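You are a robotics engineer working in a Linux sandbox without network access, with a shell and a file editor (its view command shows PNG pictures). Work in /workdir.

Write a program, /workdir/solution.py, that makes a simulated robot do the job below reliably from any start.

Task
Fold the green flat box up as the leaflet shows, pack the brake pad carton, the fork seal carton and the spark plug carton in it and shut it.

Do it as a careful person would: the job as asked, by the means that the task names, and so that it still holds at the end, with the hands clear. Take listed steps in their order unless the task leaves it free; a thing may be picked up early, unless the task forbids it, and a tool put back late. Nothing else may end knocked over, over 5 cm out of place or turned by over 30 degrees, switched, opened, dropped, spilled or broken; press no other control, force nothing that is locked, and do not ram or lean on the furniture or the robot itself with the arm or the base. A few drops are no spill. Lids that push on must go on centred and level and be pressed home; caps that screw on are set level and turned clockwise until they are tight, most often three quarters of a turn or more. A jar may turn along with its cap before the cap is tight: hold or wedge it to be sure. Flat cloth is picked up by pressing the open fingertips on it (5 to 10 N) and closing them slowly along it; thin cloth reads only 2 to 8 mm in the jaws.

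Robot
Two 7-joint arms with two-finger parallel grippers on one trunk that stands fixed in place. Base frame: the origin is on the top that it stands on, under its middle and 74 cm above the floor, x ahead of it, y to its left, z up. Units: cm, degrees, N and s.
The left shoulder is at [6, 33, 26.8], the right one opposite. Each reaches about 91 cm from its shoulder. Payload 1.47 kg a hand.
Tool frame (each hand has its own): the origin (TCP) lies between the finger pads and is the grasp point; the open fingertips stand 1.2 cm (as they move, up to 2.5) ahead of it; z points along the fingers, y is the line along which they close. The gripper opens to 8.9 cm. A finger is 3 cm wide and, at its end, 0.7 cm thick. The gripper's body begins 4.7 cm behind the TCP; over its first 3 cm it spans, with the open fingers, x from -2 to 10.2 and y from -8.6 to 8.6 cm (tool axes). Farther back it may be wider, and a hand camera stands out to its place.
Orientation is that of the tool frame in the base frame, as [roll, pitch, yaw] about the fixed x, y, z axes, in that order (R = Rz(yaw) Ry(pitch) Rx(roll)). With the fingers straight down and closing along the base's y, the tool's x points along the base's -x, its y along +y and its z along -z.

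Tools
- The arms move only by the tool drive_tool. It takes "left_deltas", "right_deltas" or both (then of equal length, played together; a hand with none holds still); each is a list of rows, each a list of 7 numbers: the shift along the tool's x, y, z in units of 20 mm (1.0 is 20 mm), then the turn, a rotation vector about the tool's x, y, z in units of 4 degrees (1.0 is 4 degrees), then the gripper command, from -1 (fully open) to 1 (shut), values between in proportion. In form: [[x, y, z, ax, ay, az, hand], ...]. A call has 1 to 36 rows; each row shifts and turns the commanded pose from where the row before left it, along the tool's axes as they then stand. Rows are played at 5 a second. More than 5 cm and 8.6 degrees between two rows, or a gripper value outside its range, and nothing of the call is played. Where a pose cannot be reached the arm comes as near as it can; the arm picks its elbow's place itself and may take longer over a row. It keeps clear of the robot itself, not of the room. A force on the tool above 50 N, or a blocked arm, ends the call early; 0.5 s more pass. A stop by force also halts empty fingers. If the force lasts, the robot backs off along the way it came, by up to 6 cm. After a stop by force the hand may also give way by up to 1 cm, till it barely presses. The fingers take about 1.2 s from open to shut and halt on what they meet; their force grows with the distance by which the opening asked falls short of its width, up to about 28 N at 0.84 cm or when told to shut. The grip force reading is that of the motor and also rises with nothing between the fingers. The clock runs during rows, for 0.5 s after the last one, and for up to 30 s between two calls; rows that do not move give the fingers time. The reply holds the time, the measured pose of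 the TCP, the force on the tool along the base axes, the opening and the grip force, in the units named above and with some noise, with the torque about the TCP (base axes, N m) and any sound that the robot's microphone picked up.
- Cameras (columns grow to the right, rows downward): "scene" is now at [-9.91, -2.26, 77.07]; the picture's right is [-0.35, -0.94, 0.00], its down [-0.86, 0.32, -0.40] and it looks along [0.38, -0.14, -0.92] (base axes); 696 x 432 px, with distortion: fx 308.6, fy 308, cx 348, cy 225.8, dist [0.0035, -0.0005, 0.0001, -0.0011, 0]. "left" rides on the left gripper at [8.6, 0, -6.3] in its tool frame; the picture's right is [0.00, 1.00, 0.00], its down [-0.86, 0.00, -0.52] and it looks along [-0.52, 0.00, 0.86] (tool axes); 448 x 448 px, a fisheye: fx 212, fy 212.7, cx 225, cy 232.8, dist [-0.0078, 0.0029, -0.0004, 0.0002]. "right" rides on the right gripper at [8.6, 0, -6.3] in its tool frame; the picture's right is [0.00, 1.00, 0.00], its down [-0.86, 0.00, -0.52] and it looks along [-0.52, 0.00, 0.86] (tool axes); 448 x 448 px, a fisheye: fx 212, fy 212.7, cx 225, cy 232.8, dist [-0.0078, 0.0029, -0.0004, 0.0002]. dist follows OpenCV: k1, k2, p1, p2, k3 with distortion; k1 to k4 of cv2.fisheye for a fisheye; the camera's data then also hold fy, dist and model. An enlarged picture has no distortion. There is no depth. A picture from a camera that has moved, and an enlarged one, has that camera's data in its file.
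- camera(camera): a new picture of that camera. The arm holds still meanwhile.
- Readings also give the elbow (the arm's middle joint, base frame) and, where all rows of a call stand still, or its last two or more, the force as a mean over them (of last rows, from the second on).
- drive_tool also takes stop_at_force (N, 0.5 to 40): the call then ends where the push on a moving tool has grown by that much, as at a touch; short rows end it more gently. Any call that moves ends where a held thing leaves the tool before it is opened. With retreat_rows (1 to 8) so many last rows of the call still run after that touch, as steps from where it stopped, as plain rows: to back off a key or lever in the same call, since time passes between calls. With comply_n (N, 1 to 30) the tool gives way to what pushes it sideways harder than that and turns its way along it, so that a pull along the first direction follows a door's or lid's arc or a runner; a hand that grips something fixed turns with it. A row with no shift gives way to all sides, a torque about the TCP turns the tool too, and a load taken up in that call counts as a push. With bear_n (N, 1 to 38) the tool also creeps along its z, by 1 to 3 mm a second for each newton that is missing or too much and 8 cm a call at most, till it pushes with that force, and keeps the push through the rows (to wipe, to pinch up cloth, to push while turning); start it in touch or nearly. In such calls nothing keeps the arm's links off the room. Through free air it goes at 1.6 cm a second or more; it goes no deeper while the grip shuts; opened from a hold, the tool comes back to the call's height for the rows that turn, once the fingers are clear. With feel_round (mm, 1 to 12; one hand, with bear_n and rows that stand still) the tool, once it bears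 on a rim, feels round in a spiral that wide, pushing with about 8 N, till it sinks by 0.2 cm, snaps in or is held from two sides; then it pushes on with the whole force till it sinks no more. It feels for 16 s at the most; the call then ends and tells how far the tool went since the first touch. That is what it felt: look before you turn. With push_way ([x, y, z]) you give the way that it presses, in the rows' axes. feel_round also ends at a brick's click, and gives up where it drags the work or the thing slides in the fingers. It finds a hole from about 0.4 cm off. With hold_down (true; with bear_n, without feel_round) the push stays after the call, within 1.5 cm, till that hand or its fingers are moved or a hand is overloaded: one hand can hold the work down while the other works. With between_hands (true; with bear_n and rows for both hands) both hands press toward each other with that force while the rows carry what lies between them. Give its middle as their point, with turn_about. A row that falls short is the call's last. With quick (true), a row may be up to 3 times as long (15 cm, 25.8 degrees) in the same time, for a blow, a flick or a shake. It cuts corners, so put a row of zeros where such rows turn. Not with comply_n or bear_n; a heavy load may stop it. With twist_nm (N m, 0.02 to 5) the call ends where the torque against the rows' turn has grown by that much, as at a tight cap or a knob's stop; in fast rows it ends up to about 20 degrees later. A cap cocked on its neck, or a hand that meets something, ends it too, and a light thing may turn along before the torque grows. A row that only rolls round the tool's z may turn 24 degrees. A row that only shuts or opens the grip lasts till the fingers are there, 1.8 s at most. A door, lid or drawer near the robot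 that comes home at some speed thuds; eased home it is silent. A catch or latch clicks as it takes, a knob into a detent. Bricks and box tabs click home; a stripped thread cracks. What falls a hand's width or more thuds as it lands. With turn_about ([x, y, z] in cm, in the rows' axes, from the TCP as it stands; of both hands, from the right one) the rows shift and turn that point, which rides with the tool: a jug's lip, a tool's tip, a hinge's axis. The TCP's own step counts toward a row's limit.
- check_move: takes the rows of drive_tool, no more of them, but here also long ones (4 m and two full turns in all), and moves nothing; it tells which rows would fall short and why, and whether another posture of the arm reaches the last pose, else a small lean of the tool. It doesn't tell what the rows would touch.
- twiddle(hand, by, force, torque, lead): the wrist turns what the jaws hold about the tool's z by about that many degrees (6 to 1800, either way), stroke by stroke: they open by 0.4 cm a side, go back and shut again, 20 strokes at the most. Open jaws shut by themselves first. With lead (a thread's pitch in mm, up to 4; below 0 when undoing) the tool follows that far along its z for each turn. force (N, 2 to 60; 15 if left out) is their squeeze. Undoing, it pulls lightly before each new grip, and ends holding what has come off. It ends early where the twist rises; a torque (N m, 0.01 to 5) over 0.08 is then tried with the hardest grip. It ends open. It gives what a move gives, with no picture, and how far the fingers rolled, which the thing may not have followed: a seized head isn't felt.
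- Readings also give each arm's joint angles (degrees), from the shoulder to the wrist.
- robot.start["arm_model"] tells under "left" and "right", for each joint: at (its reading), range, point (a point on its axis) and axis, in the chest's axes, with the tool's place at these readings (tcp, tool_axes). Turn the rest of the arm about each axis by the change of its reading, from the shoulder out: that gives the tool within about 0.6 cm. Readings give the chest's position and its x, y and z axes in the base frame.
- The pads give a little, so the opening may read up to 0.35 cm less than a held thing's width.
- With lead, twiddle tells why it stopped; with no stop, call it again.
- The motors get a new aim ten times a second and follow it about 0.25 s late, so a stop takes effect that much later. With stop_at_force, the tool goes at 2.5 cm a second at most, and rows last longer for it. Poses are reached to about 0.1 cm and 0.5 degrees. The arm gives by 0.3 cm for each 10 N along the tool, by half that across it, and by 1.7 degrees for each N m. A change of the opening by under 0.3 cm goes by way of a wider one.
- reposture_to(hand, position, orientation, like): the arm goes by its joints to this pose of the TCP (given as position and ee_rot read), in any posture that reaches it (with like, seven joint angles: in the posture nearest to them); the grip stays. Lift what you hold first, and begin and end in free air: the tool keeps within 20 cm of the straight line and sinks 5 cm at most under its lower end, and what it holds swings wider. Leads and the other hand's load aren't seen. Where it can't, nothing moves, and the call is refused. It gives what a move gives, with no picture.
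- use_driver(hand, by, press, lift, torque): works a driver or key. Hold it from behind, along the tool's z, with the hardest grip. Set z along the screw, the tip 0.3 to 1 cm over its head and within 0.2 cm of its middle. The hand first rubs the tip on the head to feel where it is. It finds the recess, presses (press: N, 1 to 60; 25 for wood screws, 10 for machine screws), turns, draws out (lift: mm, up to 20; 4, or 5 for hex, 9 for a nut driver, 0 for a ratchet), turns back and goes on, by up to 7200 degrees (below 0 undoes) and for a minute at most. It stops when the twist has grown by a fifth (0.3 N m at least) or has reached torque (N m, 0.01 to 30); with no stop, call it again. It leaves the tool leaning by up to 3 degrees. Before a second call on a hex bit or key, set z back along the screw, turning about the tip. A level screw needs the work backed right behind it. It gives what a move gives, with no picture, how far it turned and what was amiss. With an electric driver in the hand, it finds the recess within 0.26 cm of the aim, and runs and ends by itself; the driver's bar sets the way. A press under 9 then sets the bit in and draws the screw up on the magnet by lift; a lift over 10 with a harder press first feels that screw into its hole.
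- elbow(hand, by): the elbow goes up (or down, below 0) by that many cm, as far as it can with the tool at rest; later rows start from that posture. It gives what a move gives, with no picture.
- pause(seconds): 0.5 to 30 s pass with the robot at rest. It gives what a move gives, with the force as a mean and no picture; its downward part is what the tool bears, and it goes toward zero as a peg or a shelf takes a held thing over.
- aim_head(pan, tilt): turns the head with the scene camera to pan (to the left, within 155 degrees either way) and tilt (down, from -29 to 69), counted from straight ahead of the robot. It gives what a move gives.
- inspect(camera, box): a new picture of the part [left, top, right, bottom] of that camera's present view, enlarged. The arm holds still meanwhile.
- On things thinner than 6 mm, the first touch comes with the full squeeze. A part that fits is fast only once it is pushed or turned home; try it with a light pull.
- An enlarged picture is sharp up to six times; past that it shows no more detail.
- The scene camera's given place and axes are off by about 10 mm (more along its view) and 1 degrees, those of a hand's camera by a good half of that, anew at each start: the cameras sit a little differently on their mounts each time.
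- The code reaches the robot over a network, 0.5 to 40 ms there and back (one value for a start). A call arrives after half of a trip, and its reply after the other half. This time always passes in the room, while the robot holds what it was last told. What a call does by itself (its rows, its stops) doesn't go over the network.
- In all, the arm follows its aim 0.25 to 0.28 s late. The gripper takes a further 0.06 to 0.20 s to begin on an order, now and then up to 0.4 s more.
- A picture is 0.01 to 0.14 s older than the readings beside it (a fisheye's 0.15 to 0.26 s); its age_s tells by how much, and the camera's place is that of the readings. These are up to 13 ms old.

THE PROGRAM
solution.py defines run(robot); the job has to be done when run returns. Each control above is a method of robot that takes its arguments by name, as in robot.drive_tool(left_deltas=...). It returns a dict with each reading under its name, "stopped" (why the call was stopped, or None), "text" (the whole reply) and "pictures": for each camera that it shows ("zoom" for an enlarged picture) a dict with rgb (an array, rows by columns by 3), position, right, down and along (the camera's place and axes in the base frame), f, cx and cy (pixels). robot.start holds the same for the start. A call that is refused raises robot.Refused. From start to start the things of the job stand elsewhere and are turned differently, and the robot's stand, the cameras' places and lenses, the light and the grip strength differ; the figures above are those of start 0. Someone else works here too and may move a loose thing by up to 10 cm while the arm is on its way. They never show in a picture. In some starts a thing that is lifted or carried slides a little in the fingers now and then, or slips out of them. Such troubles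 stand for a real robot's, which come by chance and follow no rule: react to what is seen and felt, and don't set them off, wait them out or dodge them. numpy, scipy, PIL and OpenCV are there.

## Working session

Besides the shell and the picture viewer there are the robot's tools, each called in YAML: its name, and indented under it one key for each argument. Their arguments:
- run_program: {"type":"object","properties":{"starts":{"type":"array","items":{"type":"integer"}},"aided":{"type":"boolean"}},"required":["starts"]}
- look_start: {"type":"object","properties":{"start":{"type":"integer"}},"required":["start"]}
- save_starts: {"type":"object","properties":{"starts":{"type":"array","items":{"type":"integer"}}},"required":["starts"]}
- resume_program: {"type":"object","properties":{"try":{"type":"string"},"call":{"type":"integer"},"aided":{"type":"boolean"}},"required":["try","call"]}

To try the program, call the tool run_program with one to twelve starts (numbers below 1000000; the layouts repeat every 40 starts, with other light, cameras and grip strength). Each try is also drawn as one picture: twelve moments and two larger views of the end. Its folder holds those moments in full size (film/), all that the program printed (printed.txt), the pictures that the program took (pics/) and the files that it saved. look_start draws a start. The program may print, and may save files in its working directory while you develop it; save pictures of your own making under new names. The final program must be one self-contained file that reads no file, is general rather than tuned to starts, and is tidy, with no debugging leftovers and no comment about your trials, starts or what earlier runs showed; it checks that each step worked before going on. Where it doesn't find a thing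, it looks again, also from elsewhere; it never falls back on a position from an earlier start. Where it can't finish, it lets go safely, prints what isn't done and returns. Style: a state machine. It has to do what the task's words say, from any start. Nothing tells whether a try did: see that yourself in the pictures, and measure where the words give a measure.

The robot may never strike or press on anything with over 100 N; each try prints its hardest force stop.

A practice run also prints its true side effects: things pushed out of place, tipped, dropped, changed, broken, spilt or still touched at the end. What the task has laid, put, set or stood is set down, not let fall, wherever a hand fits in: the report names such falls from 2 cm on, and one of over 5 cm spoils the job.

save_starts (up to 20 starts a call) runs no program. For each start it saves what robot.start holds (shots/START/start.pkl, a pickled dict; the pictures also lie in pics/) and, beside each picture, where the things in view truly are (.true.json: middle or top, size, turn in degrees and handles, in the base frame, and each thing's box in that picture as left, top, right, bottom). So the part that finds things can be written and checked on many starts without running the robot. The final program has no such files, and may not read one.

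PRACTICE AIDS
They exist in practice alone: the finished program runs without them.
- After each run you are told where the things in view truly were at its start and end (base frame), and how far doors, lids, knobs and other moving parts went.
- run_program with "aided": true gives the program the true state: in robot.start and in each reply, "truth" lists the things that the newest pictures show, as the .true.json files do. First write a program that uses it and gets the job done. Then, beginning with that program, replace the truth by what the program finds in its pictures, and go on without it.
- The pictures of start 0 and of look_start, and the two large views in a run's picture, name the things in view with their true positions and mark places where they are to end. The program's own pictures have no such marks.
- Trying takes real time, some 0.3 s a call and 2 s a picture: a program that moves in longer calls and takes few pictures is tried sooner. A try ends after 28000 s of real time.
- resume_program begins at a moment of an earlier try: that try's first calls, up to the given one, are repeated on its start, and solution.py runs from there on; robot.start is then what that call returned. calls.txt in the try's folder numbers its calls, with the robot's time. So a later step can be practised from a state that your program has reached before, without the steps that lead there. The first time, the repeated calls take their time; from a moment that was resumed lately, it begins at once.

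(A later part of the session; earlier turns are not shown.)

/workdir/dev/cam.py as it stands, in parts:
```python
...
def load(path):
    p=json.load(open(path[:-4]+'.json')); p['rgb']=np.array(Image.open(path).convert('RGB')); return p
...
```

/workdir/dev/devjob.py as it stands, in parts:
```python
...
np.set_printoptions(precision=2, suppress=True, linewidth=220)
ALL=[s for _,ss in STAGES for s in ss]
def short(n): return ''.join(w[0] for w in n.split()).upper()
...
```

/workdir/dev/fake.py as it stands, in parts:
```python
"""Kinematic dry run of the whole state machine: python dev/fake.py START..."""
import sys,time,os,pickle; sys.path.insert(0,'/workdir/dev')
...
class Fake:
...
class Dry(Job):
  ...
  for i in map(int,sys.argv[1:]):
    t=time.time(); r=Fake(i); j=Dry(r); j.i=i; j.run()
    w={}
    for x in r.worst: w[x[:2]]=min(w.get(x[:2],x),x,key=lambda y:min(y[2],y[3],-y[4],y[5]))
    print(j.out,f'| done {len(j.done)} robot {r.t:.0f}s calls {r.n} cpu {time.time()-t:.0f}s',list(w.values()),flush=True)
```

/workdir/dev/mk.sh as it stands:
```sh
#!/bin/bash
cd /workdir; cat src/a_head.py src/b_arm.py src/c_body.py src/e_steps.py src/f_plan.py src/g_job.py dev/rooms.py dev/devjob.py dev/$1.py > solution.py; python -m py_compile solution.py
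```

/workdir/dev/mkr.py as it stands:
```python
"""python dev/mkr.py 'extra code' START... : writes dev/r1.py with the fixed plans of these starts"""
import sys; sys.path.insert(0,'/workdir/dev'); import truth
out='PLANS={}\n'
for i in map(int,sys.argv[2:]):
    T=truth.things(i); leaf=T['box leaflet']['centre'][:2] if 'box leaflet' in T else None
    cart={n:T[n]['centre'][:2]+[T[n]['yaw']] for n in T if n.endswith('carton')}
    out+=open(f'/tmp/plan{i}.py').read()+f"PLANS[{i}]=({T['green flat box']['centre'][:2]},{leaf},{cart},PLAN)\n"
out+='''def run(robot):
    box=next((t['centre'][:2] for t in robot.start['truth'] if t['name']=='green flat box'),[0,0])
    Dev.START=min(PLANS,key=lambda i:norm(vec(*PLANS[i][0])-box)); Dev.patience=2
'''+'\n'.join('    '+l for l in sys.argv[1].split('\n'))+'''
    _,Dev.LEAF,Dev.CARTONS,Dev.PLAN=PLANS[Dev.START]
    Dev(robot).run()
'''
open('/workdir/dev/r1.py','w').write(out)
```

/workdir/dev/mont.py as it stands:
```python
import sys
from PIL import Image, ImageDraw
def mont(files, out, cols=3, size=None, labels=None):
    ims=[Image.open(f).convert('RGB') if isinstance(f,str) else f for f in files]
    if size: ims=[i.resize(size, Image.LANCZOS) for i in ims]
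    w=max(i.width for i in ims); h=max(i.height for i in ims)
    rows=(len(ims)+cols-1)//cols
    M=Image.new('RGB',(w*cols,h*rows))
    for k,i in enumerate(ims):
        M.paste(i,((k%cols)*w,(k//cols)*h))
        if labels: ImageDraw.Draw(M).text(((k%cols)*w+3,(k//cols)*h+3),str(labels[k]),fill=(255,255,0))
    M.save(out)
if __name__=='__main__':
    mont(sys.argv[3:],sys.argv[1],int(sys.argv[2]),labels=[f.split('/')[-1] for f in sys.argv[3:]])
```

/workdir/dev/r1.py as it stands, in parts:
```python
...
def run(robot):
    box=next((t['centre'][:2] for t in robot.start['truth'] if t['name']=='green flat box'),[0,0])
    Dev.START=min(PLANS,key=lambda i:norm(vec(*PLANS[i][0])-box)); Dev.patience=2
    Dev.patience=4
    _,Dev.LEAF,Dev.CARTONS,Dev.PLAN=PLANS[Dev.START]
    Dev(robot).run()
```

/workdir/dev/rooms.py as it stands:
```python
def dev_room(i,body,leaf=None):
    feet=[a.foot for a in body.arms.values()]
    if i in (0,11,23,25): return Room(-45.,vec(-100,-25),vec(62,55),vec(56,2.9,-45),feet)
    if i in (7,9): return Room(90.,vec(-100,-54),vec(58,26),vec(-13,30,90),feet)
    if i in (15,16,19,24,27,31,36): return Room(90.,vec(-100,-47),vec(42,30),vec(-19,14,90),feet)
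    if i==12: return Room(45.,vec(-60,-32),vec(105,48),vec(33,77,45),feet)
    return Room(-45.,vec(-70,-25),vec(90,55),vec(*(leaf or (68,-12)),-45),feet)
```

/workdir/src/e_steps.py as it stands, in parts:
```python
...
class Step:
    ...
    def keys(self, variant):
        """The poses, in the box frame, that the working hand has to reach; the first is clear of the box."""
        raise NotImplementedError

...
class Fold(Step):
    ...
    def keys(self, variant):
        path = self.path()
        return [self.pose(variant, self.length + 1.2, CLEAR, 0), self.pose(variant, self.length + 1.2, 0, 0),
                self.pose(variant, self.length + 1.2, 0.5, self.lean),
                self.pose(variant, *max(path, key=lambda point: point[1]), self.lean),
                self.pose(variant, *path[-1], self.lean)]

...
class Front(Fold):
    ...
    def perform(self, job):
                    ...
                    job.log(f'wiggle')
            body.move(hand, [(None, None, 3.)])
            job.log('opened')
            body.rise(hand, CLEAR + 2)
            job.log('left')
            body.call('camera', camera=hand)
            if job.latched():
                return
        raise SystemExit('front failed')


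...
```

```bash
cd /workdir; python - <<'E'
s=open('dev/devjob.py').read()
s=s.replace("ALL=[s for","""import builtins
def print(*a): builtins.print(*a,file=open('log.txt','a'))
ALL=[s for""")
open('dev/devjob.py','w').write(s)
s=open('src/e_steps.py').read()
s=s.replace("        raise SystemExit('front failed')\n","")
open('src/e_steps.py','w').write(s)
s=open('dev/fake.py').read()
s=s.replace("    t=time.time(); r=Fake(i); j=Dry(r); j.i=i; j.run()\n","    t=time.time(); r=Fake(i); j=Dry(r); j.i=i\n    try: j.run()\n    except AssertionError as e: print('LOOP')\n")
open('dev/fake.py','w').write(s)
E
python dev/mkr.py "Dev.patience=4; Dev.two=int(ticket('a53')!=0)" 8; dev/mk.sh r1; export OMP_NUM_THREADS=1 OPENBLAS_NUM_THREADS=1; rm /tmp/chart*.pkl; (nice python dev/fake.py 0 11 7 12 15 31 1 2 3 4 5 6 9 16 19 23 > /tmp/fake1.txt 2>&1 &)
```

```text
(no output)
```

run_program:
  starts: [48,88,128]
  aided: true

```text
start 48: the program ran to its end; ended at 662 s after 533 calls; force stops 0; side effects: none; picture: runs/053_start48/film.png
truly, at the start (base frame, cm): green flat box middle [45.3, -57.2, 0.2], turned -42.0 degrees; brake pad carton middle [38.1, -23.2, 1.1], turned 88.0 degrees; green flat box inside top [45.4, -57.1, 0.3], turned -42.0 degrees; fork seal carton middle [49.4, -25.4, 1.0], turned -25.0 degrees; spark plug carton middle [31.3, -40.5, 1.2], turned 74.0 degrees; green flat box left back ear middle [43.4, -41.3, 0.2], turned to 0.0 degrees (shut 90.0, open 0.0); green flat box left side middle [36.4, -49.1, 0.2], turned to 0.0 degrees (shut 90.0, open 0.0); green flat box left lid wing middle [51.1, -34.3, 0.2], turned to 0.0 degrees (shut 90.0, open 0.0); green flat box back wall middle [52.4, -49.4, 0.2], turned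 to -0.0 degrees (shut 90.0, open 0.0); green flat box left front ear middle [29.2, -57.1, 0.2], turned to -0.0 degrees (shut 90.0, open 0.0); green flat box lid middle [59.1, -41.9, 0.2], turned to 0.0 degrees (shut 90.0, open 0.0); green flat box front wall middle [38.2, -65.1, 0.2], turned to -0.0 degrees (shut 90.0, open 0.0); green flat box wall top middle [36.4, -67.1, 0.2], turned to -0.0 degrees (shut 90.0, open 0.0); green flat box lid flap middle [65.6, -34.8, 0.2], turned to 0.0 degrees (shut 90.0, open 0.0); box leaflet middle [75.3, -17.6, 13.3], turned -45.0 degrees; green flat box inner wall middle [34.6, -69.1, 0.2], turned to 0.0 degrees (shut 90.0, open 0.0)
truly, at the end (base frame, cm): green flat box middle [35.6, -23.2, 0.2], turned -142.0 degrees; brake pad carton middle [33.1, 15.0, 1.1], turned 88.0 degrees; green flat box inside top [35.8, -23.3, 0.3], turned -142.0 degrees; fork seal carton middle [44.9, 3.0, 1.0], turned -25.0 degrees; spark plug carton middle [21.0, 3.1, 1.2], turned 74.0 degrees; green flat box inner wall middle [26.1, -10.9, 2.0], turned to 2.7 degrees (shut 90.0, open 0.0); green flat box left back ear middle [46.4, -25.1, 2.9], turned to 85.0 degrees (shut 90.0, open 0.0); green flat box left side middle [43.6, -17.1, 2.5], turned to 81.6 degrees (shut 90.0, open 0.0); green flat box right back ear middle [35.0, -34.1, 2.8], turned to 81.9 degrees (shut 90.0, open 0.0); green flat box wall top middle [27.5, -12.7, 0.6], turned to 26.9 degrees (shut 90.0, open 0.0); green flat box back wall middle [42.1, -31.6, 0.2], turned to 0.0 degrees (shut 90.0, open 0.0); green flat box right side middle [27.9, -29.2, 2.6], turned to 85.0 degrees (shut 90.0, open 0.0); green flat box front wall middle [29.2, -14.8, 0.3], turned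 to 2.7 degrees (shut 90.0, open 0.0); green flat box left front ear middle [36.2, -12.3, 3.0], turned to 81.1 degrees (shut 90.0, open 0.0); green flat box right front ear middle [25.1, -21.0, 2.8], turned to 82.8 degrees (shut 90.0, open 0.0); green flat box lid middle [48.3, -39.5, 0.2], turned to -0.0 degrees (shut 90.0, open 0.0)
truly, parts that move: green flat box left back ear turns from 90 (shut) to 0 (open) degrees: 0 at the start, -27.9 to 148.3 on the way, 85 at the end; green flat box left side turns from 90 (shut) to 0 (open) degrees: 0 at the start, 0 to 146.4 on the way, 81.6 at the end; green flat box left lid wing turns from 90 (shut) to 0 (open) degrees: 0 at the start, 0 to 0.1 on the way, 0.1 at the end; green flat box back wall turns from 90 (shut) to 0 (open) degrees: -0 at the start, -0 to 0.1 on the way, 0 at the end; green flat box left front ear turns from 90 (shut) to 0 (open) degrees: -0 at the start, -27.9 to 142.1 on the way, 81.1 at the end; green flat box lid turns from 90 (shut) to 0 (open) degrees: 0 at the start, -0.1 to 0 on the way, -0 at the end; green flat box front wall turns from 90 (shut) to 0 (open) degrees: -0 at the start, -0.1 to 16.5 on the way, 2.7 at the end; green flat box wall top turns from 90 (shut) to 0 (open) degrees: -0 at the start, -0 to 59.2 on the way, 26.9 at the end

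start 88: the program ran to its end; ended at 849 s after 650 calls; force stops 0; side effects: none; picture: runs/053_start88/film.png
truly, at the start (base frame, cm): green flat box middle [45.3, -57.2, 0.2], turned -42.0 degrees; brake pad carton middle [38.1, -23.2, 1.1], turned 88.0 degrees; green flat box inside top [45.4, -57.1, 0.3], turned -42.0 degrees; fork seal carton middle [49.4, -25.4, 1.0], turned -25.0 degrees; spark plug carton middle [31.3, -40.5, 1.2], turned 74.0 degrees; green flat box inner wall middle [34.6, -69.1, 0.2], turned to 0.0 degrees (shut 90.0, open 0.0); green flat box left front ear middle [29.2, -57.1, 0.2], turned to -0.0 degrees (shut 90.0, open 0.0); green flat box wall top middle [36.4, -67.1, 0.2], turned to -0.0 degrees (shut 90.0, open 0.0); green flat box front wall middle [38.2, -65.1, 0.2], turned to -0.0 degrees (shut 90.0, open 0.0); green flat box left side middle [36.3, -49.1, 0.2], turned to 0.0 degrees (shut 90.0, open 0.0); green flat box right front ear middle [47.0, -73.3, 0.2], turned to -0.0 degrees (shut 90.0, open 0.0); green flat box right side middle [54.3, -65.3, 0.2], turned to 0.0 degrees (shut 90.0, open 0.0); box leaflet middle [75.3, -17.6, 13.3], turned -45.0 degrees
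truly, at the end (base frame, cm): green flat box middle [35.7, -24.1, 0.2], turned -142.0 degrees; brake pad carton middle [32.6, -23.6, 1.4], turned -141.0 degrees; green flat box inside top [35.8, -24.3, 0.3], turned -142.0 degrees; fork seal carton middle [41.1, -23.3, 1.3], turned 39.0 degrees; spark plug carton middle [35.2, -29.5, 1.5], turned -141.0 degrees; green flat box wall top middle [30.8, -18.0, 5.0], turned to 77.0 degrees (shut 90.0, open 0.0); green flat box inner wall middle [31.0, -18.3, 2.7], turned to 101.9 degrees (shut 90.0, open 0.0); green flat box lid flap middle [53.0, -46.0, 2.1], turned to 100.7 degrees (shut 90.0, open 0.0); green flat box front wall middle [30.6, -17.7, 2.6], turned to 89.6 degrees (shut 90.0, open 0.0); green flat box right front ear middle [25.5, -22.2, 2.6], turned to 89.6 degrees (shut 90.0, open 0.0); green flat box right side middle [28.1, -30.2, 2.6], turned to 88.6 degrees (shut 90.0, open 0.0); green flat box left side middle [43.2, -18.1, 2.6], turned to 89.4 degrees (shut 90.0, open 0.0); green flat box lid middle [48.5, -40.3, 0.2], turned to -0.0 degrees (shut 90.0, open 0.0); green flat box right back ear middle [35.2, -34.9, 2.6], turned to 82.6 degrees (shut 90.0, open 0.0); green flat box right lid wing middle [41.6, -46.2, 2.0], turned to 92.8 degrees (shut 90.0, open 0.0); green flat box left lid wing middle [55.8, -34.9, 2.0], turned to 93.6 degrees (shut 90.0, open 0.0)
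truly, parts that move: green flat box inner wall turns from 90 (shut) to 0 (open) degrees: 0 at the start, -1.5 to 109.9 on the way, 101.9 at the end; green flat box left front ear turns from 90 (shut) to 0 (open) degrees: -0 at the start, -65.3 to 145.1 on the way, 89.6 at the end; green flat box wall top turns from 90 (shut) to 0 (open) degrees: -0 at the start, -0 to 88.9 on the way, 77 at the end; green flat box front wall turns from 90 (shut) to 0 (open) degrees: -0 at the start, -0 to 91.2 on the way, 89.6 at the end; green flat box left side turns from 90 (shut) to 0 (open) degrees: 0 at the start, 0 to 156.7 on the way, 89.4 at the end; green flat box right front ear turns from 90 (shut) to 0 (open) degrees: -0 at the start, -57.7 to 143.6 on the way, 89.6 at the end; green flat box right side turns from 90 (shut) to 0 (open) degrees: 0 at the start, 0 to 154.6 on the way, 88.6 at the end; green flat box left back ear turns from 90 (shut) to 0 (open) degrees: 0 at the start, -65.3 to 146.7 on the way, 84 at the end

start 128: the program crashed; ended at 562 s after 455 calls; force stops 0; side effects: none; picture: runs/053_start128/film.png
truly, at the start (base frame, cm): green flat box middle [45.3, -57.2, 0.2], turned -42.0 degrees; brake pad carton middle [38.1, -23.2, 1.1], turned 88.0 degrees; green flat box inside top [45.4, -57.1, 0.3], turned -42.0 degrees; fork seal carton middle [49.4, -25.4, 1.0], turned -25.0 degrees; spark plug carton middle [31.3, -40.5, 1.2], turned 74.0 degrees; green flat box left side middle [36.3, -49.1, 0.2], turned to 0.0 degrees (shut 90.0, open 0.0); green flat box left back ear middle [43.4, -41.3, 0.2], turned to 0.0 degrees (shut 90.0, open 0.0); green flat box back wall middle [52.4, -49.4, 0.2], turned to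 -0.0 degrees (shut 90.0, open 0.0); green flat box left front ear middle [29.2, -57.1, 0.2], turned to -0.0 degrees (shut 90.0, open 0.0); green flat box front wall middle [38.2, -65.1, 0.2], turned to -0.0 degrees (shut 90.0, open 0.0); green flat box left lid wing middle [51.1, -34.3, 0.2], turned to 0.0 degrees (shut 90.0, open 0.0); green flat box wall top middle [36.4, -67.1, 0.2], turned to -0.0 degrees (shut 90.0, open 0.0); green flat box lid middle [59.1, -41.9, 0.2], turned to 0.0 degrees (shut 90.0, open 0.0); green flat box inner wall middle [34.6, -69.1, 0.2], turned to 0.0 degrees (shut 90.0, open 0.0); green flat box right side middle [54.3, -65.3, 0.2], turned to 0.0 degrees (shut 90.0, open 0.0); green flat box right back ear middle [61.3, -57.5, 0.2], turned to 0.0 degrees (shut 90.0, open 0.0)
truly, at the end (base frame, cm): green flat box middle [35.0, -23.9, 0.2], turned -151.0 degrees; brake pad carton middle [33.2, 15.0, 1.1], turned 88.0 degrees; green flat box inside top [35.1, -24.1, 0.3], turned -151.0 degrees; fork seal carton middle [44.7, 3.0, 1.0], turned -25.0 degrees; spark plug carton middle [21.0, 3.2, 1.2], turned -106.0 degrees; green flat box inner wall middle [27.5, -10.4, 2.4], turned to 2.7 degrees (shut 90.0, open 0.0); green flat box left back ear middle [45.5, -27.2, 3.1], turned to 86.3 degrees (shut 90.0, open 0.0); green flat box left side middle [43.9, -19.0, 2.5], turned to 76.5 degrees (shut 90.0, open 0.0); green flat box wall top middle [28.6, -12.3, 0.9], turned to 25.6 degrees (shut 90.0, open 0.0); green flat box right back ear middle [32.7, -34.6, 2.8], turned to 82.1 degrees (shut 90.0, open 0.0); green flat box back wall middle [40.1, -33.2, 0.2], turned to -0.0 degrees (shut 90.0, open 0.0); green flat box front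 wall middle [29.9, -14.7, 0.4], turned to 6.8 degrees (shut 90.0, open 0.0); green flat box right side middle [26.4, -28.7, 2.6], turned to 85.1 degrees (shut 90.0, open 0.0); green flat box left front ear middle [37.3, -11.8, 3.0], turned to 54.4 degrees (shut 90.0, open 0.0); green flat box right front ear middle [24.8, -20.0, 2.8], turned to 79.4 degrees (shut 90.0, open 0.0); green flat box lid middle [45.0, -42.0, 0.2], turned to 0.0 degrees (shut 90.0, open 0.0)
truly, parts that move: green flat box left side turns from 90 (shut) to 0 (open) degrees: 0 at the start, 0 to 154.3 on the way, 76.5 at the end; green flat box left back ear turns from 90 (shut) to 0 (open) degrees: 0 at the start, -57.5 to 150.2 on the way, 86.3 at the end; green flat box back wall turns from 90 (shut) to 0 (open) degrees: -0 at the start, -0.2 to 0.1 on the way, -0 at the end; green flat box left front ear turns from 90 (shut) to 0 (open) degrees: -0 at the start, -57.5 to 94 on the way, 54.4 at the end; green flat box front wall turns from 90 (shut) to 0 (open) degrees: -0 at the start, -0.1 to 22.3 on the way, 6.8 at the end; green flat box left lid wing turns from 90 (shut) to 0 (open) degrees: 0 at the start, 0 to 0.2 on the way, 0.2 at the end; green flat box wall top turns from 90 (shut) to 0 (open) degrees: -0 at the start, -0 to 55.2 on the way, 25.6 at the end; green flat box lid turns from 90 (shut) to 0 (open) degrees: 0 at the start, -0.1 to 0.2 on the way, 0 at the end
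loop
```

```bash
cd /workdir; sed 's/ w0.0 / /; s/ t0 / /' runs/053_start88/log.txt | grep -v "edge\| set \|clear_way" | cut -c1-125 | awk 'NR>2' | head -120; cat /tmp/fake1.txt
```

```text
t88 #61 == fold right side [ 36.9 -42.9 -43. ]
 prised t113 r tip[14 0 2.5] F[11 0 2] H[-7 1 14] | d[-0.2 -0.2] RS=32
 felt 55 5.4 t120 r tip[13.4 -0.1 3.2] F[8 -1 2] H[-5 0 14] | d[-0.1 -0.2] RS=44
 lifted t122 r tip[7.5 0 2.1] F[4 -1 14] H[-5 2 13] | d[-0.1 -0.2] RBE=-7 RFE=-7 RS=139
 felt 160 10.9 t131 r tip[7.1 0 1.5] F[6 -0 10] H[-5 1 14] | d[-0.1 -0.2] RBE=-58 RFE=-58 RS=155
 left t133 r tip[12.8 -0.2 8.8] F[-0 -0 -0] H[-6 1 14] | d[-0.1 -0.2] RBE=-26 RFE=-26 RS=90
t133 #92 == slide left side [ 37.2  -43.18 -43.  ]
t148 #101 == fold left side [ 36.1 -42.3 -82. ]
 lost 24 t171 l tip[-13.7 0.1 2.1] F[1 -0 -0] H[6 1 13] | d[0.3 0.1] 
 felt 55 -0.0 t178 l tip[-12.8 -0.1 2.8] F[0 0 0] H[4 1 13] | d[0.3 0.1] 
 lost 16 t190 l tip[-14.1 0.1 1.6] F[-0 1 -0] H[4 -0 13] | d[0.2 0 ] 
 lost 24 t204 l tip[-13.7 -0 2.3] F[-0 0 0] H[6 -0 12] | d[0.2 0.1] 
 felt 55 -0.0 t211 l tip[-12.9 0 2.7] F[-0 -0 0] H[5 -1 13] | d[0.2 0.1] 
fold: the left side did not come off the table
t215 #162 == fold left side [ 36.2 -42.7 -83. ]
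 prised t237 l tip[-14.1 0 2.5] F[-13 0 2] H[7 -1 11] | d[0.2 -0 ] LS=32
 felt 55 5.6 t244 l tip[-13.1 0.3 2.8] F[-9 -1 3] H[5 -1 14] | d[0.3 0.1] LS=47
 lifted t247 l tip[-6.9 0.2 2.3] F[-12 -2 12] H[6 0 15] | d[0.3 0.1] LBE=-14 LFE=-14 LS=142
 felt 160 8.4 t255 l tip[-6.4 0.2 1.5] F[-3 -0 8] H[5 -1 15] | d[0.3 0.1] LBE=-65 LFE=-65 LS=157
 left t257 l tip[-12.8 0.1 8.9] F[1 -1 0] H[6 -1 15] | d[0.3 0.1] LBE=-34 LFE=-34 LS=92
t257 #194 == fold right front ear [ 36.21 -42.8  -83.  ]
 held t283 r tip[6.5 -6 1.5] F[-1 -1 1] H[1 -0 8] | d[0.1 -0 ] RFE=143 RS=85
 left t285 r tip[ 7.8 -11 9.1] F[-0 0 1] H[1 1 8] | d[0.1 -0 ] RFE=82
t285 #210 == fold right back ear [ 36.2 -42.9 -83. ]
 held t308 r tip[6.5 5.9 1.5] F[0 1 0] H[-1 0 10] | d[0 0.1] RBE=145
 left t309 r tip[7.8 10.9 9 ] F[-1 -1 0] H[-2 -0 9] | d[0 0.1] RBE=83
t309 #223 == slide left front ear [ 36.2 -42.9 -83. ]
t326 #232 == fold left front ear [  36.2  -23.9 -142. ]
 held t348 l tip[-6.4 -6.2 1.5] F[0 -1 1] H[-0 0 9] | d[0 0] LFE=145 LS=88
 left t350 l tip[-7.7 -11.1 9 ] F[0 0 1] H[1 0 10] | d[0 0] LFE=84
t350 #244 == fold left back ear [  36.2  -23.9 -142. ]
 held t372 r tip[-6.5 6 1.4] F[1 1 -0] H[0 -0 10] | d[-0 0.1] LBE=147
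 left t374 r tip[-7.9 11.2 9 ] F[0 -0 -0] H[0 -1 11] | d[-0 0.1] LBE=84 LS=86
t374 #260 == fold front wall [  36.2  -23.9 -142. ]
 lost 55 t410 r tip[ 0.2 -15.4 5.2] F[0 -0 1] H[2 5 15] | d[-0.1 0.1] WT=14
 felt 55 1.9 t419 r tip[-0.1 -14.2 6.8] F[1 -1 -1] H[-0 5 14] | d[-0.1 0.3] FW=36 IW=9 WT=32
 lifted t422 r tip[-0.2 -5.4 6.5] F[-1 -2 5] H[0 5 14] | d[-0.1 0.3] FW=91 IW=11 LFE=94 RFE=95 WT=51
 shut 175 t423 r tip[-0.2 -4.3 5.7] F[1 -6 8] H[1 6 14] | d[-0.1 0.3] IW=19 LFE=101 RFE=99 WT=65
 shut 190 t424 r tip[-0.3 -4.3 5.1] F[2 -2 13] H[1 5 14] | d[-0.1 0.3] IW=38 LFE=100 WT=62
 shut 203 t425 r tip[-0.3 -4.3 4 ] F[-1 1 6] H[0 5 13] | d[-0.1 0.3] IW=33 LFE=93 LS=89 RFE=93 RS=89 WT=89
 open 203 t427 r tip[-0.2 -6.1 3.2] F[1 8 9] H[0 -3 17] w4.8 | d[-0 -0.3] FW=81 LFE=89 RFE=89 WT=82
 open 215 t428 r tip[-0.2 -6.2 3.1] F[1 4 10] H[-1 -3 18] w4.0 | d[-0 -0.3] IW=48 WT=76
 open 227 t430 r tip[-0.2 -6.3 2.8] F[1 6 7] H[-0 -3 17] w3.4 | d[-0 -0.3] FW=84 IW=65 WT=70
 open 238 t431 r tip[-0.2 -6.5 2.5] F[1 10 8] H[0 -3 17] w2.8 | d[-0 -0.3] IW=74 WT=67
 open 248 t432 r tip[-0.2 -6.5 2.4] F[3 17 12] H[-1 -3 18] w2.8 | d[-0 -0.3] FW=86 IW=76
 open 258 t433 r tip[-0.2 -6.7 2.4] F[6 21 17] H[-1 -7 19] w2.8 | d[-0 -0.4] 
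 open 270 t434 r tip[-0.3 -6.9 2.4] F[5 26 19] H[-2 -10 19] w2.8 | d[0 -0.6] 
 pinched t437 r tip[-0.3 -6.9 2.3] F[4 25 18] H[-2 -11 20] w2.8 | d[-0.1 -0.6] IW=75 WT=69
   STOP row 1 (right hand): the held thing left the tool; the commanded pose is no
 opened t441 r tip[-0.3 -7.8 1.6] F[-1 2 5] H[-2 -9 21] w3.5 | d[0 -0.6] FW=88 IW=73 WT=88
   STOP row 3 (right hand): the held thing left the tool; the commanded pose is no
   STOP row 2 (right hand): the held thing left the tool; the commanded pose is no
 left t445 r tip[-0 -7.8 10.8] F[0 -1 1] H[-5 -3 19] w3.0 | d[0.5 -0.4] FW=48 IW=42 LFE=87 RFE=86 WT=47
 astride t448 r tip[0.1 -8.6 4.7] F[-1 -0 -1] H[-3 -3 19] w8.6 | d[0.5 -0.4] 
 up 8.5 t449 r tip[-0 -5.4 6 ] F[-0 -3 -3] H[-2 -3 18] w8.6 | d[0.5 -0.4] FW=88 LFE=90 RFE=90
 up 5.6 t450 r tip[0 -6.4 5.1] F[-1 -2 -2] H[-2 -1 20] w5.7 | d[0.6 -0.4] 
 open 172 t452 r tip[-0.1 -6.5 4.2] F[-2 -3 2] H[-2 -1 18] w5.3 | d[0.6 -0.4] 
 open 188 t453 r tip[-0.1 -6.4 3.6] F[-1 -2 1] H[-3 -2 17] w5.3 | d[0.6 -0.4] IW=45 WT=54
 open 203 t454 r tip[0 -6.5 3 ] F[-0 -2 2] H[-3 -1 18] w4.7 | d[0.6 -0.4] IW=50 WT=63
 open 215 t455 r tip[0.1 -6.7 2.6] F[0 -5 -0] H[-2 1 17] w3.8 | d[0.6 -0.3] FW=90 IW=57 WT=70
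   STOP row 2 (right hand): the held thing left the tool; the commanded pose is no
 open 227 t458 r tip[0.1 -6.8 2.4] F[2 -3 -4] H[-1 7 17] w3.3 | d[0.7 -0.1] FW=88 IW=63 WT=76
 open 238 t460 r tip[-0.1 -7.1 2.3] F[2 -3 3] H[1 5 15] w2.8 | d[0.6 -0.1] IW=67 WT=79
 open 248 t461 r tip[-0.2 -7.3 2.1] F[0 -0 2] H[0 5 16] w2.5 | d[0.6 -0.1] IW=69 WT=84
 open 258 t462 r tip[-0.2 -7.5 2 ] F[1 -3 7] H[0 6 16] w1.9 | d[0.6 -0.1] IW=76 WT=87
 open 270 t462 r tip[-0.2 -7.7 2 ] F[4 4 10] H[0 5 17] w1.7 | d[0.6 -0.1] IW=84 WT=82
 pinched t466 r tip[-0.3 -7.7 2 ] F[3 3 10] H[0 4 17] w1.7 | d[0.6 -0.1] IW=86
 wiggle t467 r tip[-0.3 -7.7 2 ] F[11 -2 30] H[0 4 17] w1.7 | d[0.6 -0.1] WT=80
 wiggle t468 r tip[-0.3 -7.8 2 ] F[10 12 29] H[-0 2 18] w1.6 | d[0.5 -0.2] IW=89
 wiggle t469 r tip[-0.3 -7.7 2 ] F[ 9 -12 29] H[-0 2 17] w1.5 | d[0.5 -0.2] FW=90 IW=93 WT=75
 wiggle t470 r tip[-0.3 -7.8 2 ] F[9 -2 29] H[-1 2 17] w1.5 | d[0.5 -0.2] IW=95
 opened t472 r tip[-0.3 -7.9 2.1] F[0 3 2] H[-1 2 18] w3.1 | d[0.6 -0.3] FW=87 IW=88 WT=67
 left t473 r tip[0 -7.9 11 ] F[0 -0 1] H[-1 2 19] w3.0 | d[0.6 -0.3] FW=51 IW=55 LFE=87 RFE=86 WT=47
 astride t476 r tip[-0.1 -8.8 5.1] F[1 -1 0] H[-1 1 19] w8.5 | d[0.6 -0.3] 
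 up 8.5 t478 r tip[-0.1 -5.3 6 ] F[-1 -3 -1] H[-2 2 19] w8.6 | d[0.6 -0.3] FW=86 LFE=89 RFE=89
 up 5.6 t479 r tip[-0 -6.3 5.1] F[0 -3 -0] H[-1 1 18] w5.7 | d[0.6 -0.3] FW=90
 open 172 t480 r tip[-0.1 -6.5 4.1] F[-0 -3 2] H[-1 1 17] w5.4 | d[0.6 -0.3] FW=86
 open 188 t481 r tip[-0.1 -6.4 3.4] F[-1 -5 2] H[-1 2 18] w4.9 | d[0.6 -0.3] FW=88
 open 203 t482 r tip[-0.1 -6.4 2.9] F[-2 -3 0] H[-1 1 18] w4.6 | d[0.6 -0.3] IW=60 WT=55
 open 215 t484 r tip[0 -6.6 2.7] F[-2 -3 -1] H[-1 3 17] w3.9 | d[0.6 -0.3] FW=90 IW=67 WT=60
 open 227 t485 r tip[0.1 -6.9 2.4] F[0 -8 -0] H[1 3 16] w3.0 | d[0.6 -0.1] IW=74 WT=67
 open 238 t486 r tip[0.1 -7.1 2.2] F[2 -7 6] H[-0 5 17] w2.7 | d[0.6 -0.1] IW=78 WT=69
 open 248 t487 r tip[-0 -7.6 2 ] F[ 1 -14 7] H[1 4 17] w1.6 | d[0.6 -0.1] IW=93 WT=75
 open 258 t488 r tip[-0 -7.6 1.9] F[2 -6 10] H[0 5 16] w1.6 | d[0.6 -0.1] 
 open 270 t489 r tip[-0.1 -7.8 1.8] F[4 -3 14] H[-0 5 17] w1.3 | d[0.6 -0.1] IW=104 WT=70
 pinched t493 r tip[-0.1 -8 1.8] F[2 -4 11] H[0 5 16] w1.0 | d[0.6 -0.1] IW=109
 wiggle t494 r tip[-0.1 -7.9 1.8] F[8 -9 25] H[0 5 16] w1.0 | d[0.6 -0.1] 
 wiggle t496 r tip[-0.1 -8 1.8] F[7 5 22] H[1 4 17] w1.0 | d[0.6 -0.1] IW=107 WT=74
 wiggle t497 r tip[-0.1 -7.9 1.8] F[ 9 -20 28] H[-0 6 16] w1.0 | d[0.6 -0.1] IW=105
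 wiggle t498 r tip[-0.1 -7.9 1.8] F[11 -8 29] H[0 5 16] w1.0 | d[0.6 -0.1] WT=77
 opened t500 r tip[-0.1 -8 1.8] F[0 -0 -0] H[-0 4 17] w3.0 | d[0.6 -0.1] IW=102
 left t502 r tip[0.1 -7.8 11 ] F[-1 -1 -0] H[1 4 17] w3.0 | d[0.6 -0.1] 
t502 #357 == fold left lid wing [  36.15  -23.94 -142.  ]
 prised t536 r tip[-12.7 22 2.1] F[-11 0 2] H[6 -1 13] | d[0.6 0.1] LLW=32
 felt 55 5.0 t544 r tip[-12.2 22.1 2.3] F[-6 1 -0] H[5 -1 13] | d[0.5 0.1] LLW=46
 lifted t546 r tip[-7.3 22.2 1.4] F[-1 -1 5] H[5 -1 14] | d[0.5 0.1] LLW=147
 felt 160 3.7 t554 r tip[-7.1 22.2 1 ] F[-2 -1 4] H[5 -0 14] | d[0.4 0.2] LLW=158
 left t556 r tip[-12.4 22.1 8.9] F[-0 -0 1] H[6 -1 14] | d[0.4 0.2] LLW=94
t556 #393 == fold right lid wing [  35.42  -23.88 -142.  ]
 prised t585 r tip[12.9 22 2 ] F[12 -0 0] H[-6 -2 15] | d[-0.4 0.2] RLW=30
 felt 55 6.3 t592 r tip[12.3 22.1 2.1] F[8 -0 2] H[-7 -1 14] | d[-0.4 0.2] RLW=43
 lifted t594 r tip[7.1 22.3 1.4] F[1 1 4] H[-6 0 14] | d[-0.4 0.2] RLW=151
 felt 160 4.3 t602 r tip[7 22.3 1.1] F[-0 -0 5] H[-6 -1 14] | d[-0.4 0.2] RLW=157
 left t604 r tip[12.5 22.1 8.7] F[-0 -1 1] H[-6 2 14] | d[-0.3 0.3] RLW=93
t604 #429 == fold lid flap [  35.09  -23.99 -141.  ]
 prised t623 r tip[0.2 31.9 2.3] F[1 11 3] H[-0 -7 16] | d[-0.4 -0.1] LF=36
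 felt 55 4.3 t630 r tip[0.1 31.3 2.3] F[0 6 1] H[-1 -7 15] | d[-0.4 -0.1] LF=48
 lifted t632 r tip[-0.1 26 1.1] F[0 -0 5] H[0 -6 15] | d[-0.4 -0.1] LF=160
 felt 168 4.1 t640 r tip[-0.1 26 0.7] F[-0 -1 4] H[1 -6 16] | d[-0.4 -0.1] LF=170
 left t642 r tip[-0 31.5 8.9] F[-0 -0 -1] H[0 -5 15] | d[-0.4 -0.1] LF=101
t642 #459 == fold cartons [  35.29  -24.22 -141.  ]
t699 #496 == fold lid [  35.29  -24.22 -141.  ]
 lost 3 t717 r tip[0.1 28.4 0.7] F[1 2 1] H[-0 -3 15] | d[0.1 -0.2] LF=130
 lost 3 t725 r tip[-0 28.4 0.8] F[1 1 -0] H[1 -3 14] | d[0.1 -0.5] LF=121
 lost 7 t735 r tip[-0 27.8 2.1] F[1 1 0] H[-0 -4 13] | d[0.1 -0.5] 
fold: the lid did not come off the table
t739 #534 == fold lid [  35.5  -23.9 -142. ]
 lost 3 t753 r tip[-0.2 28.4 0.8] F[-0 1 0] H[-2 -4 15] | d[-0 -0.3] LF=128
 lost 3 t762 r tip[0.1 28.3 0.7] F[-0 2 1] H[0 -2 14] | d[-0 -0.5] LF=126
 lost 3 t771 r tip[-0 28.4 0.8] F[0 1 0] H[1 -2 14] | d[-0 -0.5] LF=122
pack: the arms find no free way
not done: cartons
not done: lid
start 0 [ 26. -28. -58.] chart 57s: b[33. 27.] ->[ 33. -39. -58.]. LS. ->[ 33. -30. -88.] RS. LFE. RBE. ->[  36.  -15. -148.] RFE. LBE. FW. RLW. ->[  27.   -9. -158.] LLW. LF C | done 10 robot 461s calls 203 cpu 77s []
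clear_way: no arm can take the brake pad carton where it has to go
not done: left side
not done: right side
not done: left front ear
not done: right front ear
not done: left back ear
not done: right back ear
not done: front wall
not done: left lid wing
not done: right lid wing
not done: lid flap
not done: cartons
not done: lid
start 11 [ 32. -32. -69.] chart 51s: f[33. 27.] | done 0 robot 23s calls 10 cpu 54s []
start 7 [ 30.  40. 124.] chart 150s: f[ 15. -15.] s[ 30. -21.] b[ 48. -15.] ->[ 42.  30. 124.]. LS. RS. RFE ->[ 42.  24. 164.] LFE. LBE. RBE. FW. LLW. RLW. LF C L. | done 12 robot 525s calls 243 cpu 172s []
start 12 [64. 49.  6.] chart 94s: f[21. -6.] s[18.  9.] b[ 15. -18.] ->[42. 18.  6.]. LS. RS. RBE ->[ 45.  18. -24.] LFE. RFE. LBE. FW. LLW. RLW. LF C L. | done 12 robot 536s calls 245 cpu 118s []
clear_way: no arm can take the brake pad carton where it has to go
not done: left side
not done: right side
not done: left front ear
not done: right front ear
not done: left back ear
not done: right back ear
not done: front wall
not done: left lid wing
not done: right lid wing
not done: lid flap
not done: cartons
not done: lid
start 15 [32. 23. 68.] chart 91s: f[ 12. -15.] s[ 24. -30.] | done 0 robot 36s calls 21 cpu 95s [('clear_way LS', 'left', 11.7, -0.8, 0.0, 44)]
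clear_way: no arm can take the spark plug carton where it has to go
not done: left side
not done: right side
not done: left front ear
not done: right front ear
not done: left back ear
not done: right back ear
not done: front wall
not done: left lid wing
not done: right lid wing
not done: lid flap
not done: cartons
not done: lid
start 31 [30. 19. 92.] chart 82s: | done 0 robot 0s calls 0 cpu 83s []
clear_way: the arms find no free way
not done: left side
not done: right side
not done: left front ear
not done: right front ear
not done: left back ear
not done: right back ear
not done: front wall
not done: left lid wing
not done: right lid wing
not done: lid flap
not done: cartons
not done: lid
start 1 [ 52. -57. -24.] chart 89s: f[18.  9.] | done 0 robot 30s calls 17 cpu 92s []
clear_way: the arms find no free way
not done: left side
not done: right side
not done: left front ear
not done: right front ear
not done: left back ear
not done: right back ear
not done: front wall
not done: left lid wing
not done: right lid wing
not done: lid flap
not done: cartons
not done: lid
start 2 [ 37. -56. -44.] chart 72s: f[39.  9.] s[21.  6.] | done 0 robot 57s calls 31 cpu 75s []
pack: the arms find no free way
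not done: cartons
not done: lid
start 3 [ 52. -66. -40.] chart 99s: f[42. 12.] s[24.  9.] b[33. 27.] ->[ 36. -42. -40.]. RS. ->[  36.  -36. -120.] LS. LFE RBE. ->[  36.  -21. -150.] RFE. LBE. FW. LLW. RLW. LF C | done 10 robot 485s calls 227 cpu 130s [('fold FW', 'right', -2.4, 8.3, 0.0, 44)]
clear_way: the arms find no free way
not done: left side
not done: right side
not done: left front ear
not done: right front ear
not done: left back ear
not done: right back ear
not done: front wall
not done: left lid wing
not done: right lid wing
not done: lid flap
not done: cartons
not done: lid
start 4 [ 49. -62. -25.] chart 97s: f[39.  9.] s[21.  6.] | done 0 robot 51s calls 30 cpu 101s []
start 5 [ 46. -55. -52.] chart 72s: f[27.  6.] s[42. 12.] b[18. -3.] ->[ 36. -42. -52.]. RS. ->[ 39. -42. -82.] LS. RFE. RBE. ->[  36.  -24. -152.] LFE. LBE. FW. LLW. RLW. LF C L. | done 12 robot 569s calls 260 cpu 94s [('fold FW', 'right', -2.6, 9.0, 0.0, 40)]
clear_way: the arms find no free way
not done: left side
not done: right side
not done: left front ear
not done: right front ear
not done: left back ear
not done: right back ear
not done: front wall
not done: left lid wing
not done: right lid wing
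not done: lid flap
not done: cartons
not done: lid
start 6 [ 44. -58. -75.] chart 86s: f[21.  6.] s[39.  9.] | done 0 robot 51s calls 30 cpu 90s []
slide: no arm can slide the box on
not done: left side
not done: right side
not done: left front ear
not done: right front ear
not done: left back ear
not done: right back ear
not done: front wall
not done: left lid wing
not done: right lid wing
not done: lid flap
not done: cartons
not done: lid
start 9 [26. 42. 58.] chart 155s: s[ 12. -15.] b[18. -3.] ->[39. 39. 58.] | done 0 robot 37s calls 21 cpu 159s []
clear_way: no arm can take the fork seal carton where it has to go
not done: left side
not done: right side
not done: left front ear
not done: right front ear
not done: left back ear
not done: right back ear
not done: front wall
not done: left lid wing
not done: right lid wing
not done: lid flap
not done: cartons
not done: lid
start 16 [32. 18. 62.] chart 79s: | done 0 robot 0s calls 0 cpu 81s []
start 19 [ 28.  25. 102.] chart 65s: f[ 30. -48.] s[ 18. -60.] b[ 36. -63.] ->[ 36.  18. 102.]. RS. ->[ 27.   3. 162.] LS. ->[ 33.  -3. 162.] LFE. RFE. LBE. RBE. FW. LLW. ->[ 36.  18. 182.] RLW. LF C L. | done 12 robot 556s calls 259 cpu 93s [('fold FW', 'left', -1.7, 9.6, 0.0, 40)]
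clear_way: the arms find no free way
not done: left side
not done: right side
not done: left front ear
not done: right front ear
not done: left back ear
not done: right back ear
not done: front wall
not done: left lid wing
not done: right lid wing
not done: lid flap
not done: cartons
not done: lid
start 23 [ 29. -33. -34.] chart 42s: | done 0 robot 18s calls 7 cpu 44s []
```

```bash
cd /workdir; grep -c SOUND runs/053_start*/log.txt; grep SOUND runs/053_start*/log.txt | head; ls runs/053_start88/pics | grep png | tr '\n' ' '; echo; for s in 48 128; do sed 's/ w0.0 / /; s/ t0 / /' runs/053_start$s/log.txt | grep -v "clear_way" | cut -c1-125 | awk '/fold (left front ear|front wall)/{p=1} p' | head -24; echo; done
```

```text
runs/053_start128/log.txt:0
runs/053_start48/log.txt:0
runs/053_start88/log.txt:0
000_left.png 000_right.png 000_scene.png 004_right.png 006_right.png 019_right.png 021_right.png 035_left.png 037_left.png 050_right.png 063_right.png 065_right.png 076_right.png 080_left.png 081_right.png 118_right.png 124_right.png 128_left.png 129_right.png 190_scene.png 191_left.png 192_right.png 195_left.png 196_right.png 231_left.png 232_right.png 249_left.png 250_right.png 264_right.png 269_right.png 273_left.png 274_right.png 287_left.png 288_right.png 306_left.png 307_right.png 356_right.png 380_right.png 402_right.png 409_left.png 410_right.png 445_left.png 446_right.png 512_left.png 514_left.png 524_left.png 526_left.png 537_left.png 539_left.png 550_left.png 551_right.png 584_scene.png 585_left.png 586_right.png 589_left.png 590_right.png 622_scene.png 623_left.png 624_right.png 627_left.png 628_right.png 659_scene.png 660_left.png 661_right.png 664_left.png 665_right.png 700_scene.png 701_left.png 702_right.png 
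t430 #331 == fold left front ear [  36.2  -24.  -142. ]
 held t456 l tip[-6.3 -6.1 1.5] F[0 -1 1] H[-1 1 9] | d[-0.1 0.1] LFE=142 LS=84
 left t458 l tip[-7.8 -10.7 8.8] F[-0 0 -1] H[-2 1 8] | d[-0.1 0.1] LFE=81 LS=82
t458 #349 == fold left back ear [  36.2  -24.  -142. ]
 held t479 r tip[-6.5 5.6 1.2] F[1 -0 0] H[0 -1 10] | d[0.1 0.1] LBE=148
 left t481 r tip[-7.8 10.6 8.7] F[0 -0 -0] H[-0 -1 9] | d[0.1 0.1] LBE=85
t481 #362 == fold front wall [  36.2  -24.  -142. ]
 edge t510 r tip[ 0.1 -18.8 -0 ] F[1 -9 2] H[0 4 14] | d[0 0] 
 lost 55 t518 r tip[ 0.1 -15.4 5 ] F[1 -0 -0] H[0 6 13] | d[-0.1 0.1] WT=15
 set t520 r tip[-0 -19.8 0.6] F[-0 1 0] H[0 5 13] | d[-0.1 0.1] 
 felt 55 -0.1 t526 r tip[ 0.1 -14.3 6.9] F[0 -0 1] H[1 4 14] | d[-0.1 0.1] 
 edge t532 r tip[ 0.1 -19.2 0.2] F[-0 -11 3] H[-0 5 14] | d[-0.1 0.1] IW=2 WT=18
 prised t541 r tip[ 0.1 -13.9 5.2] F[-0 -3 -1] H[-1 5 13] | d[-0.1 0.5] FW=16 IW=13 WT=59
 set t544 r tip[ 0.1 -20 0.7] F[-0 0 0] H[-1 4 14] | d[-0.1 0.5] FW=1 IW=1 WT=26
 felt 55 -0.1 t550 r tip[ 0 -14.1 6.8] F[-0 0 -1] H[-1 3 14] | d[-0.1 0.5] FW=3
fold: the front wall did not come off the table
t564 #426 == fold front wall [  36.   -23.8 -142. ]
 edge t584 r tip[ 0.1 -18.5 0.2] F[1 -9 5] H[1 3 14] | d[0 0] FW=-0 IW=4 WT=34
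 lost 14 t586 r tip[ 0 -17.8 1.7] F[2 -2 1] H[-0 3 14] | d[-0 -0.3] FW=7 IW=6 WT=41
fold: the front wall did not come off the table
t616 #483 == fold front wall [  35.8  -23.5 -142. ]
 edge t642 r tip[-0.2 -18.6 0.1] F[-0 -9 4] H[-0 3 14] | d[-0.1 -0.1] FW=-0 IW=4 WT=34
 lost 23 t646 r tip[-0 -17 2.6] F[0 -1 -0] H[-0 3 14] | d[-0.1 -0.3] FW=11 IW=8 WT=45
fold: the front wall did not come off the table

t274 #185 == fold left front ear [  36.   -23.6 -142. ]
 held t296 l tip[-6.5 -6.1 1.7] F[-2 -4 0] H[1 3 6] | d[-0 2.1] LFE=94 LS=94
 left t298 l tip[-8 -10.8 9.3] F[1 -1 1] H[0 3 7] | d[-0.1 2 ] 
t298 #199 == fold left back ear [  36.   -23.6 -142. ]
t306 #204 == fold left back ear [  37.2  -25.1 -151. ]
 held t325 r tip[-6.5 6.1 1.7] F[0 2 -1] H[1 -4 10] | d[1.3 -1.3] LBE=150 LFE=55 LS=78
 left t327 r tip[-7.6 10.9 9 ] F[-0 -0 1] H[1 -3 10] | d[1.2 -1.3] LBE=87
t327 #217 == fold front wall [  37.2  -25.1 -151. ]
 edge t351 l tip[ 0.2 -18.9 -0 ] F[ 1 -12 3] H[1 5 14] | d[-0 -0.1] 
 prised t360 l tip[ 0.1 -15.5 5.4] F[1 -4 1] H[1 7 13] | d[-0.1 0.1] FW=11 IW=14 WT=43
 set t362 l tip[ 0.2 -19.7 0.4] F[0 1 -1] H[-0 6 14] | d[-0 0] FW=0 IW=1 WT=17
 felt 55 0.2 t369 l tip[ 0 -14.4 7 ] F[-0 1 -0] H[-0 4 13] | d[-0 0] FW=2
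 edge t376 l tip[-0.1 -19.2 -0 ] F[-0 -8 2] H[-1 4 14] | d[-0 0] FW=-0 WT=19
 prised t385 l tip[-0.1 -13.7 5.2] F[-1 -3 0] H[-0 4 14] | d[-0 0.5] FW=22 IW=13 WT=55
 set t388 l tip[-0.3 -19.8 0.8] F[-0 0 0] H[1 3 14] | d[-0 0.5] FW=5 IW=2 WT=25
 felt 55 -0.0 t394 l tip[ 0 -14.4 7 ] F[-1 0 1] H[0 4 14] | d[-0 0.5] FW=7
fold: the front wall did not come off the table
t411 #289 == fold front wall [  35.3  -24.4 -151. ]
fold: the front wall did not come off the table
t462 #342 == fold front wall [  35.2  -24.3 -151. ]
fold: the front wall did not come off the table
t511 #397 == fold front wall [  35.1  -24.1 -151. ]
fold: the front wall did not come off the table
```

```bash
cd /workdir; p=runs/053_start88/pics; python dev/mont.py view/m.png 3 $p/356_right.png $p/402_right.png $p/410_right.png $p/550_left.png $p/551_right.png $p/586_right.png; python - <<'E'
import pickle
d=pickle.load(open('/workdir/runs/053_start88/shot030.pkl','rb')); print(d['reading'].keys()); print(d['reading']['text'][:900])
E
```

```text
dict_keys(['stopped', 'text', 'clock', 'left_position', 'left_ee_rot', 'left_force', 'left_torque', 'left_gripper_width', 'left_finger_force', 'left_joint angles', 'left_elbow', 'right_position', 'right_ee_rot', 'right_force', 'right_torque', 'right_gripper_width', 'right_finger_force', 'right_joint angles', 'right_elbow', 'chest position', 'chest axes', 'head pan, tilt', 'arm_model', 'taken', "right joints allow a turn about the tool's z of", 'left_mean force', 'right_mean force', "left joints allow a turn about the tool's z of"])
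taken
```

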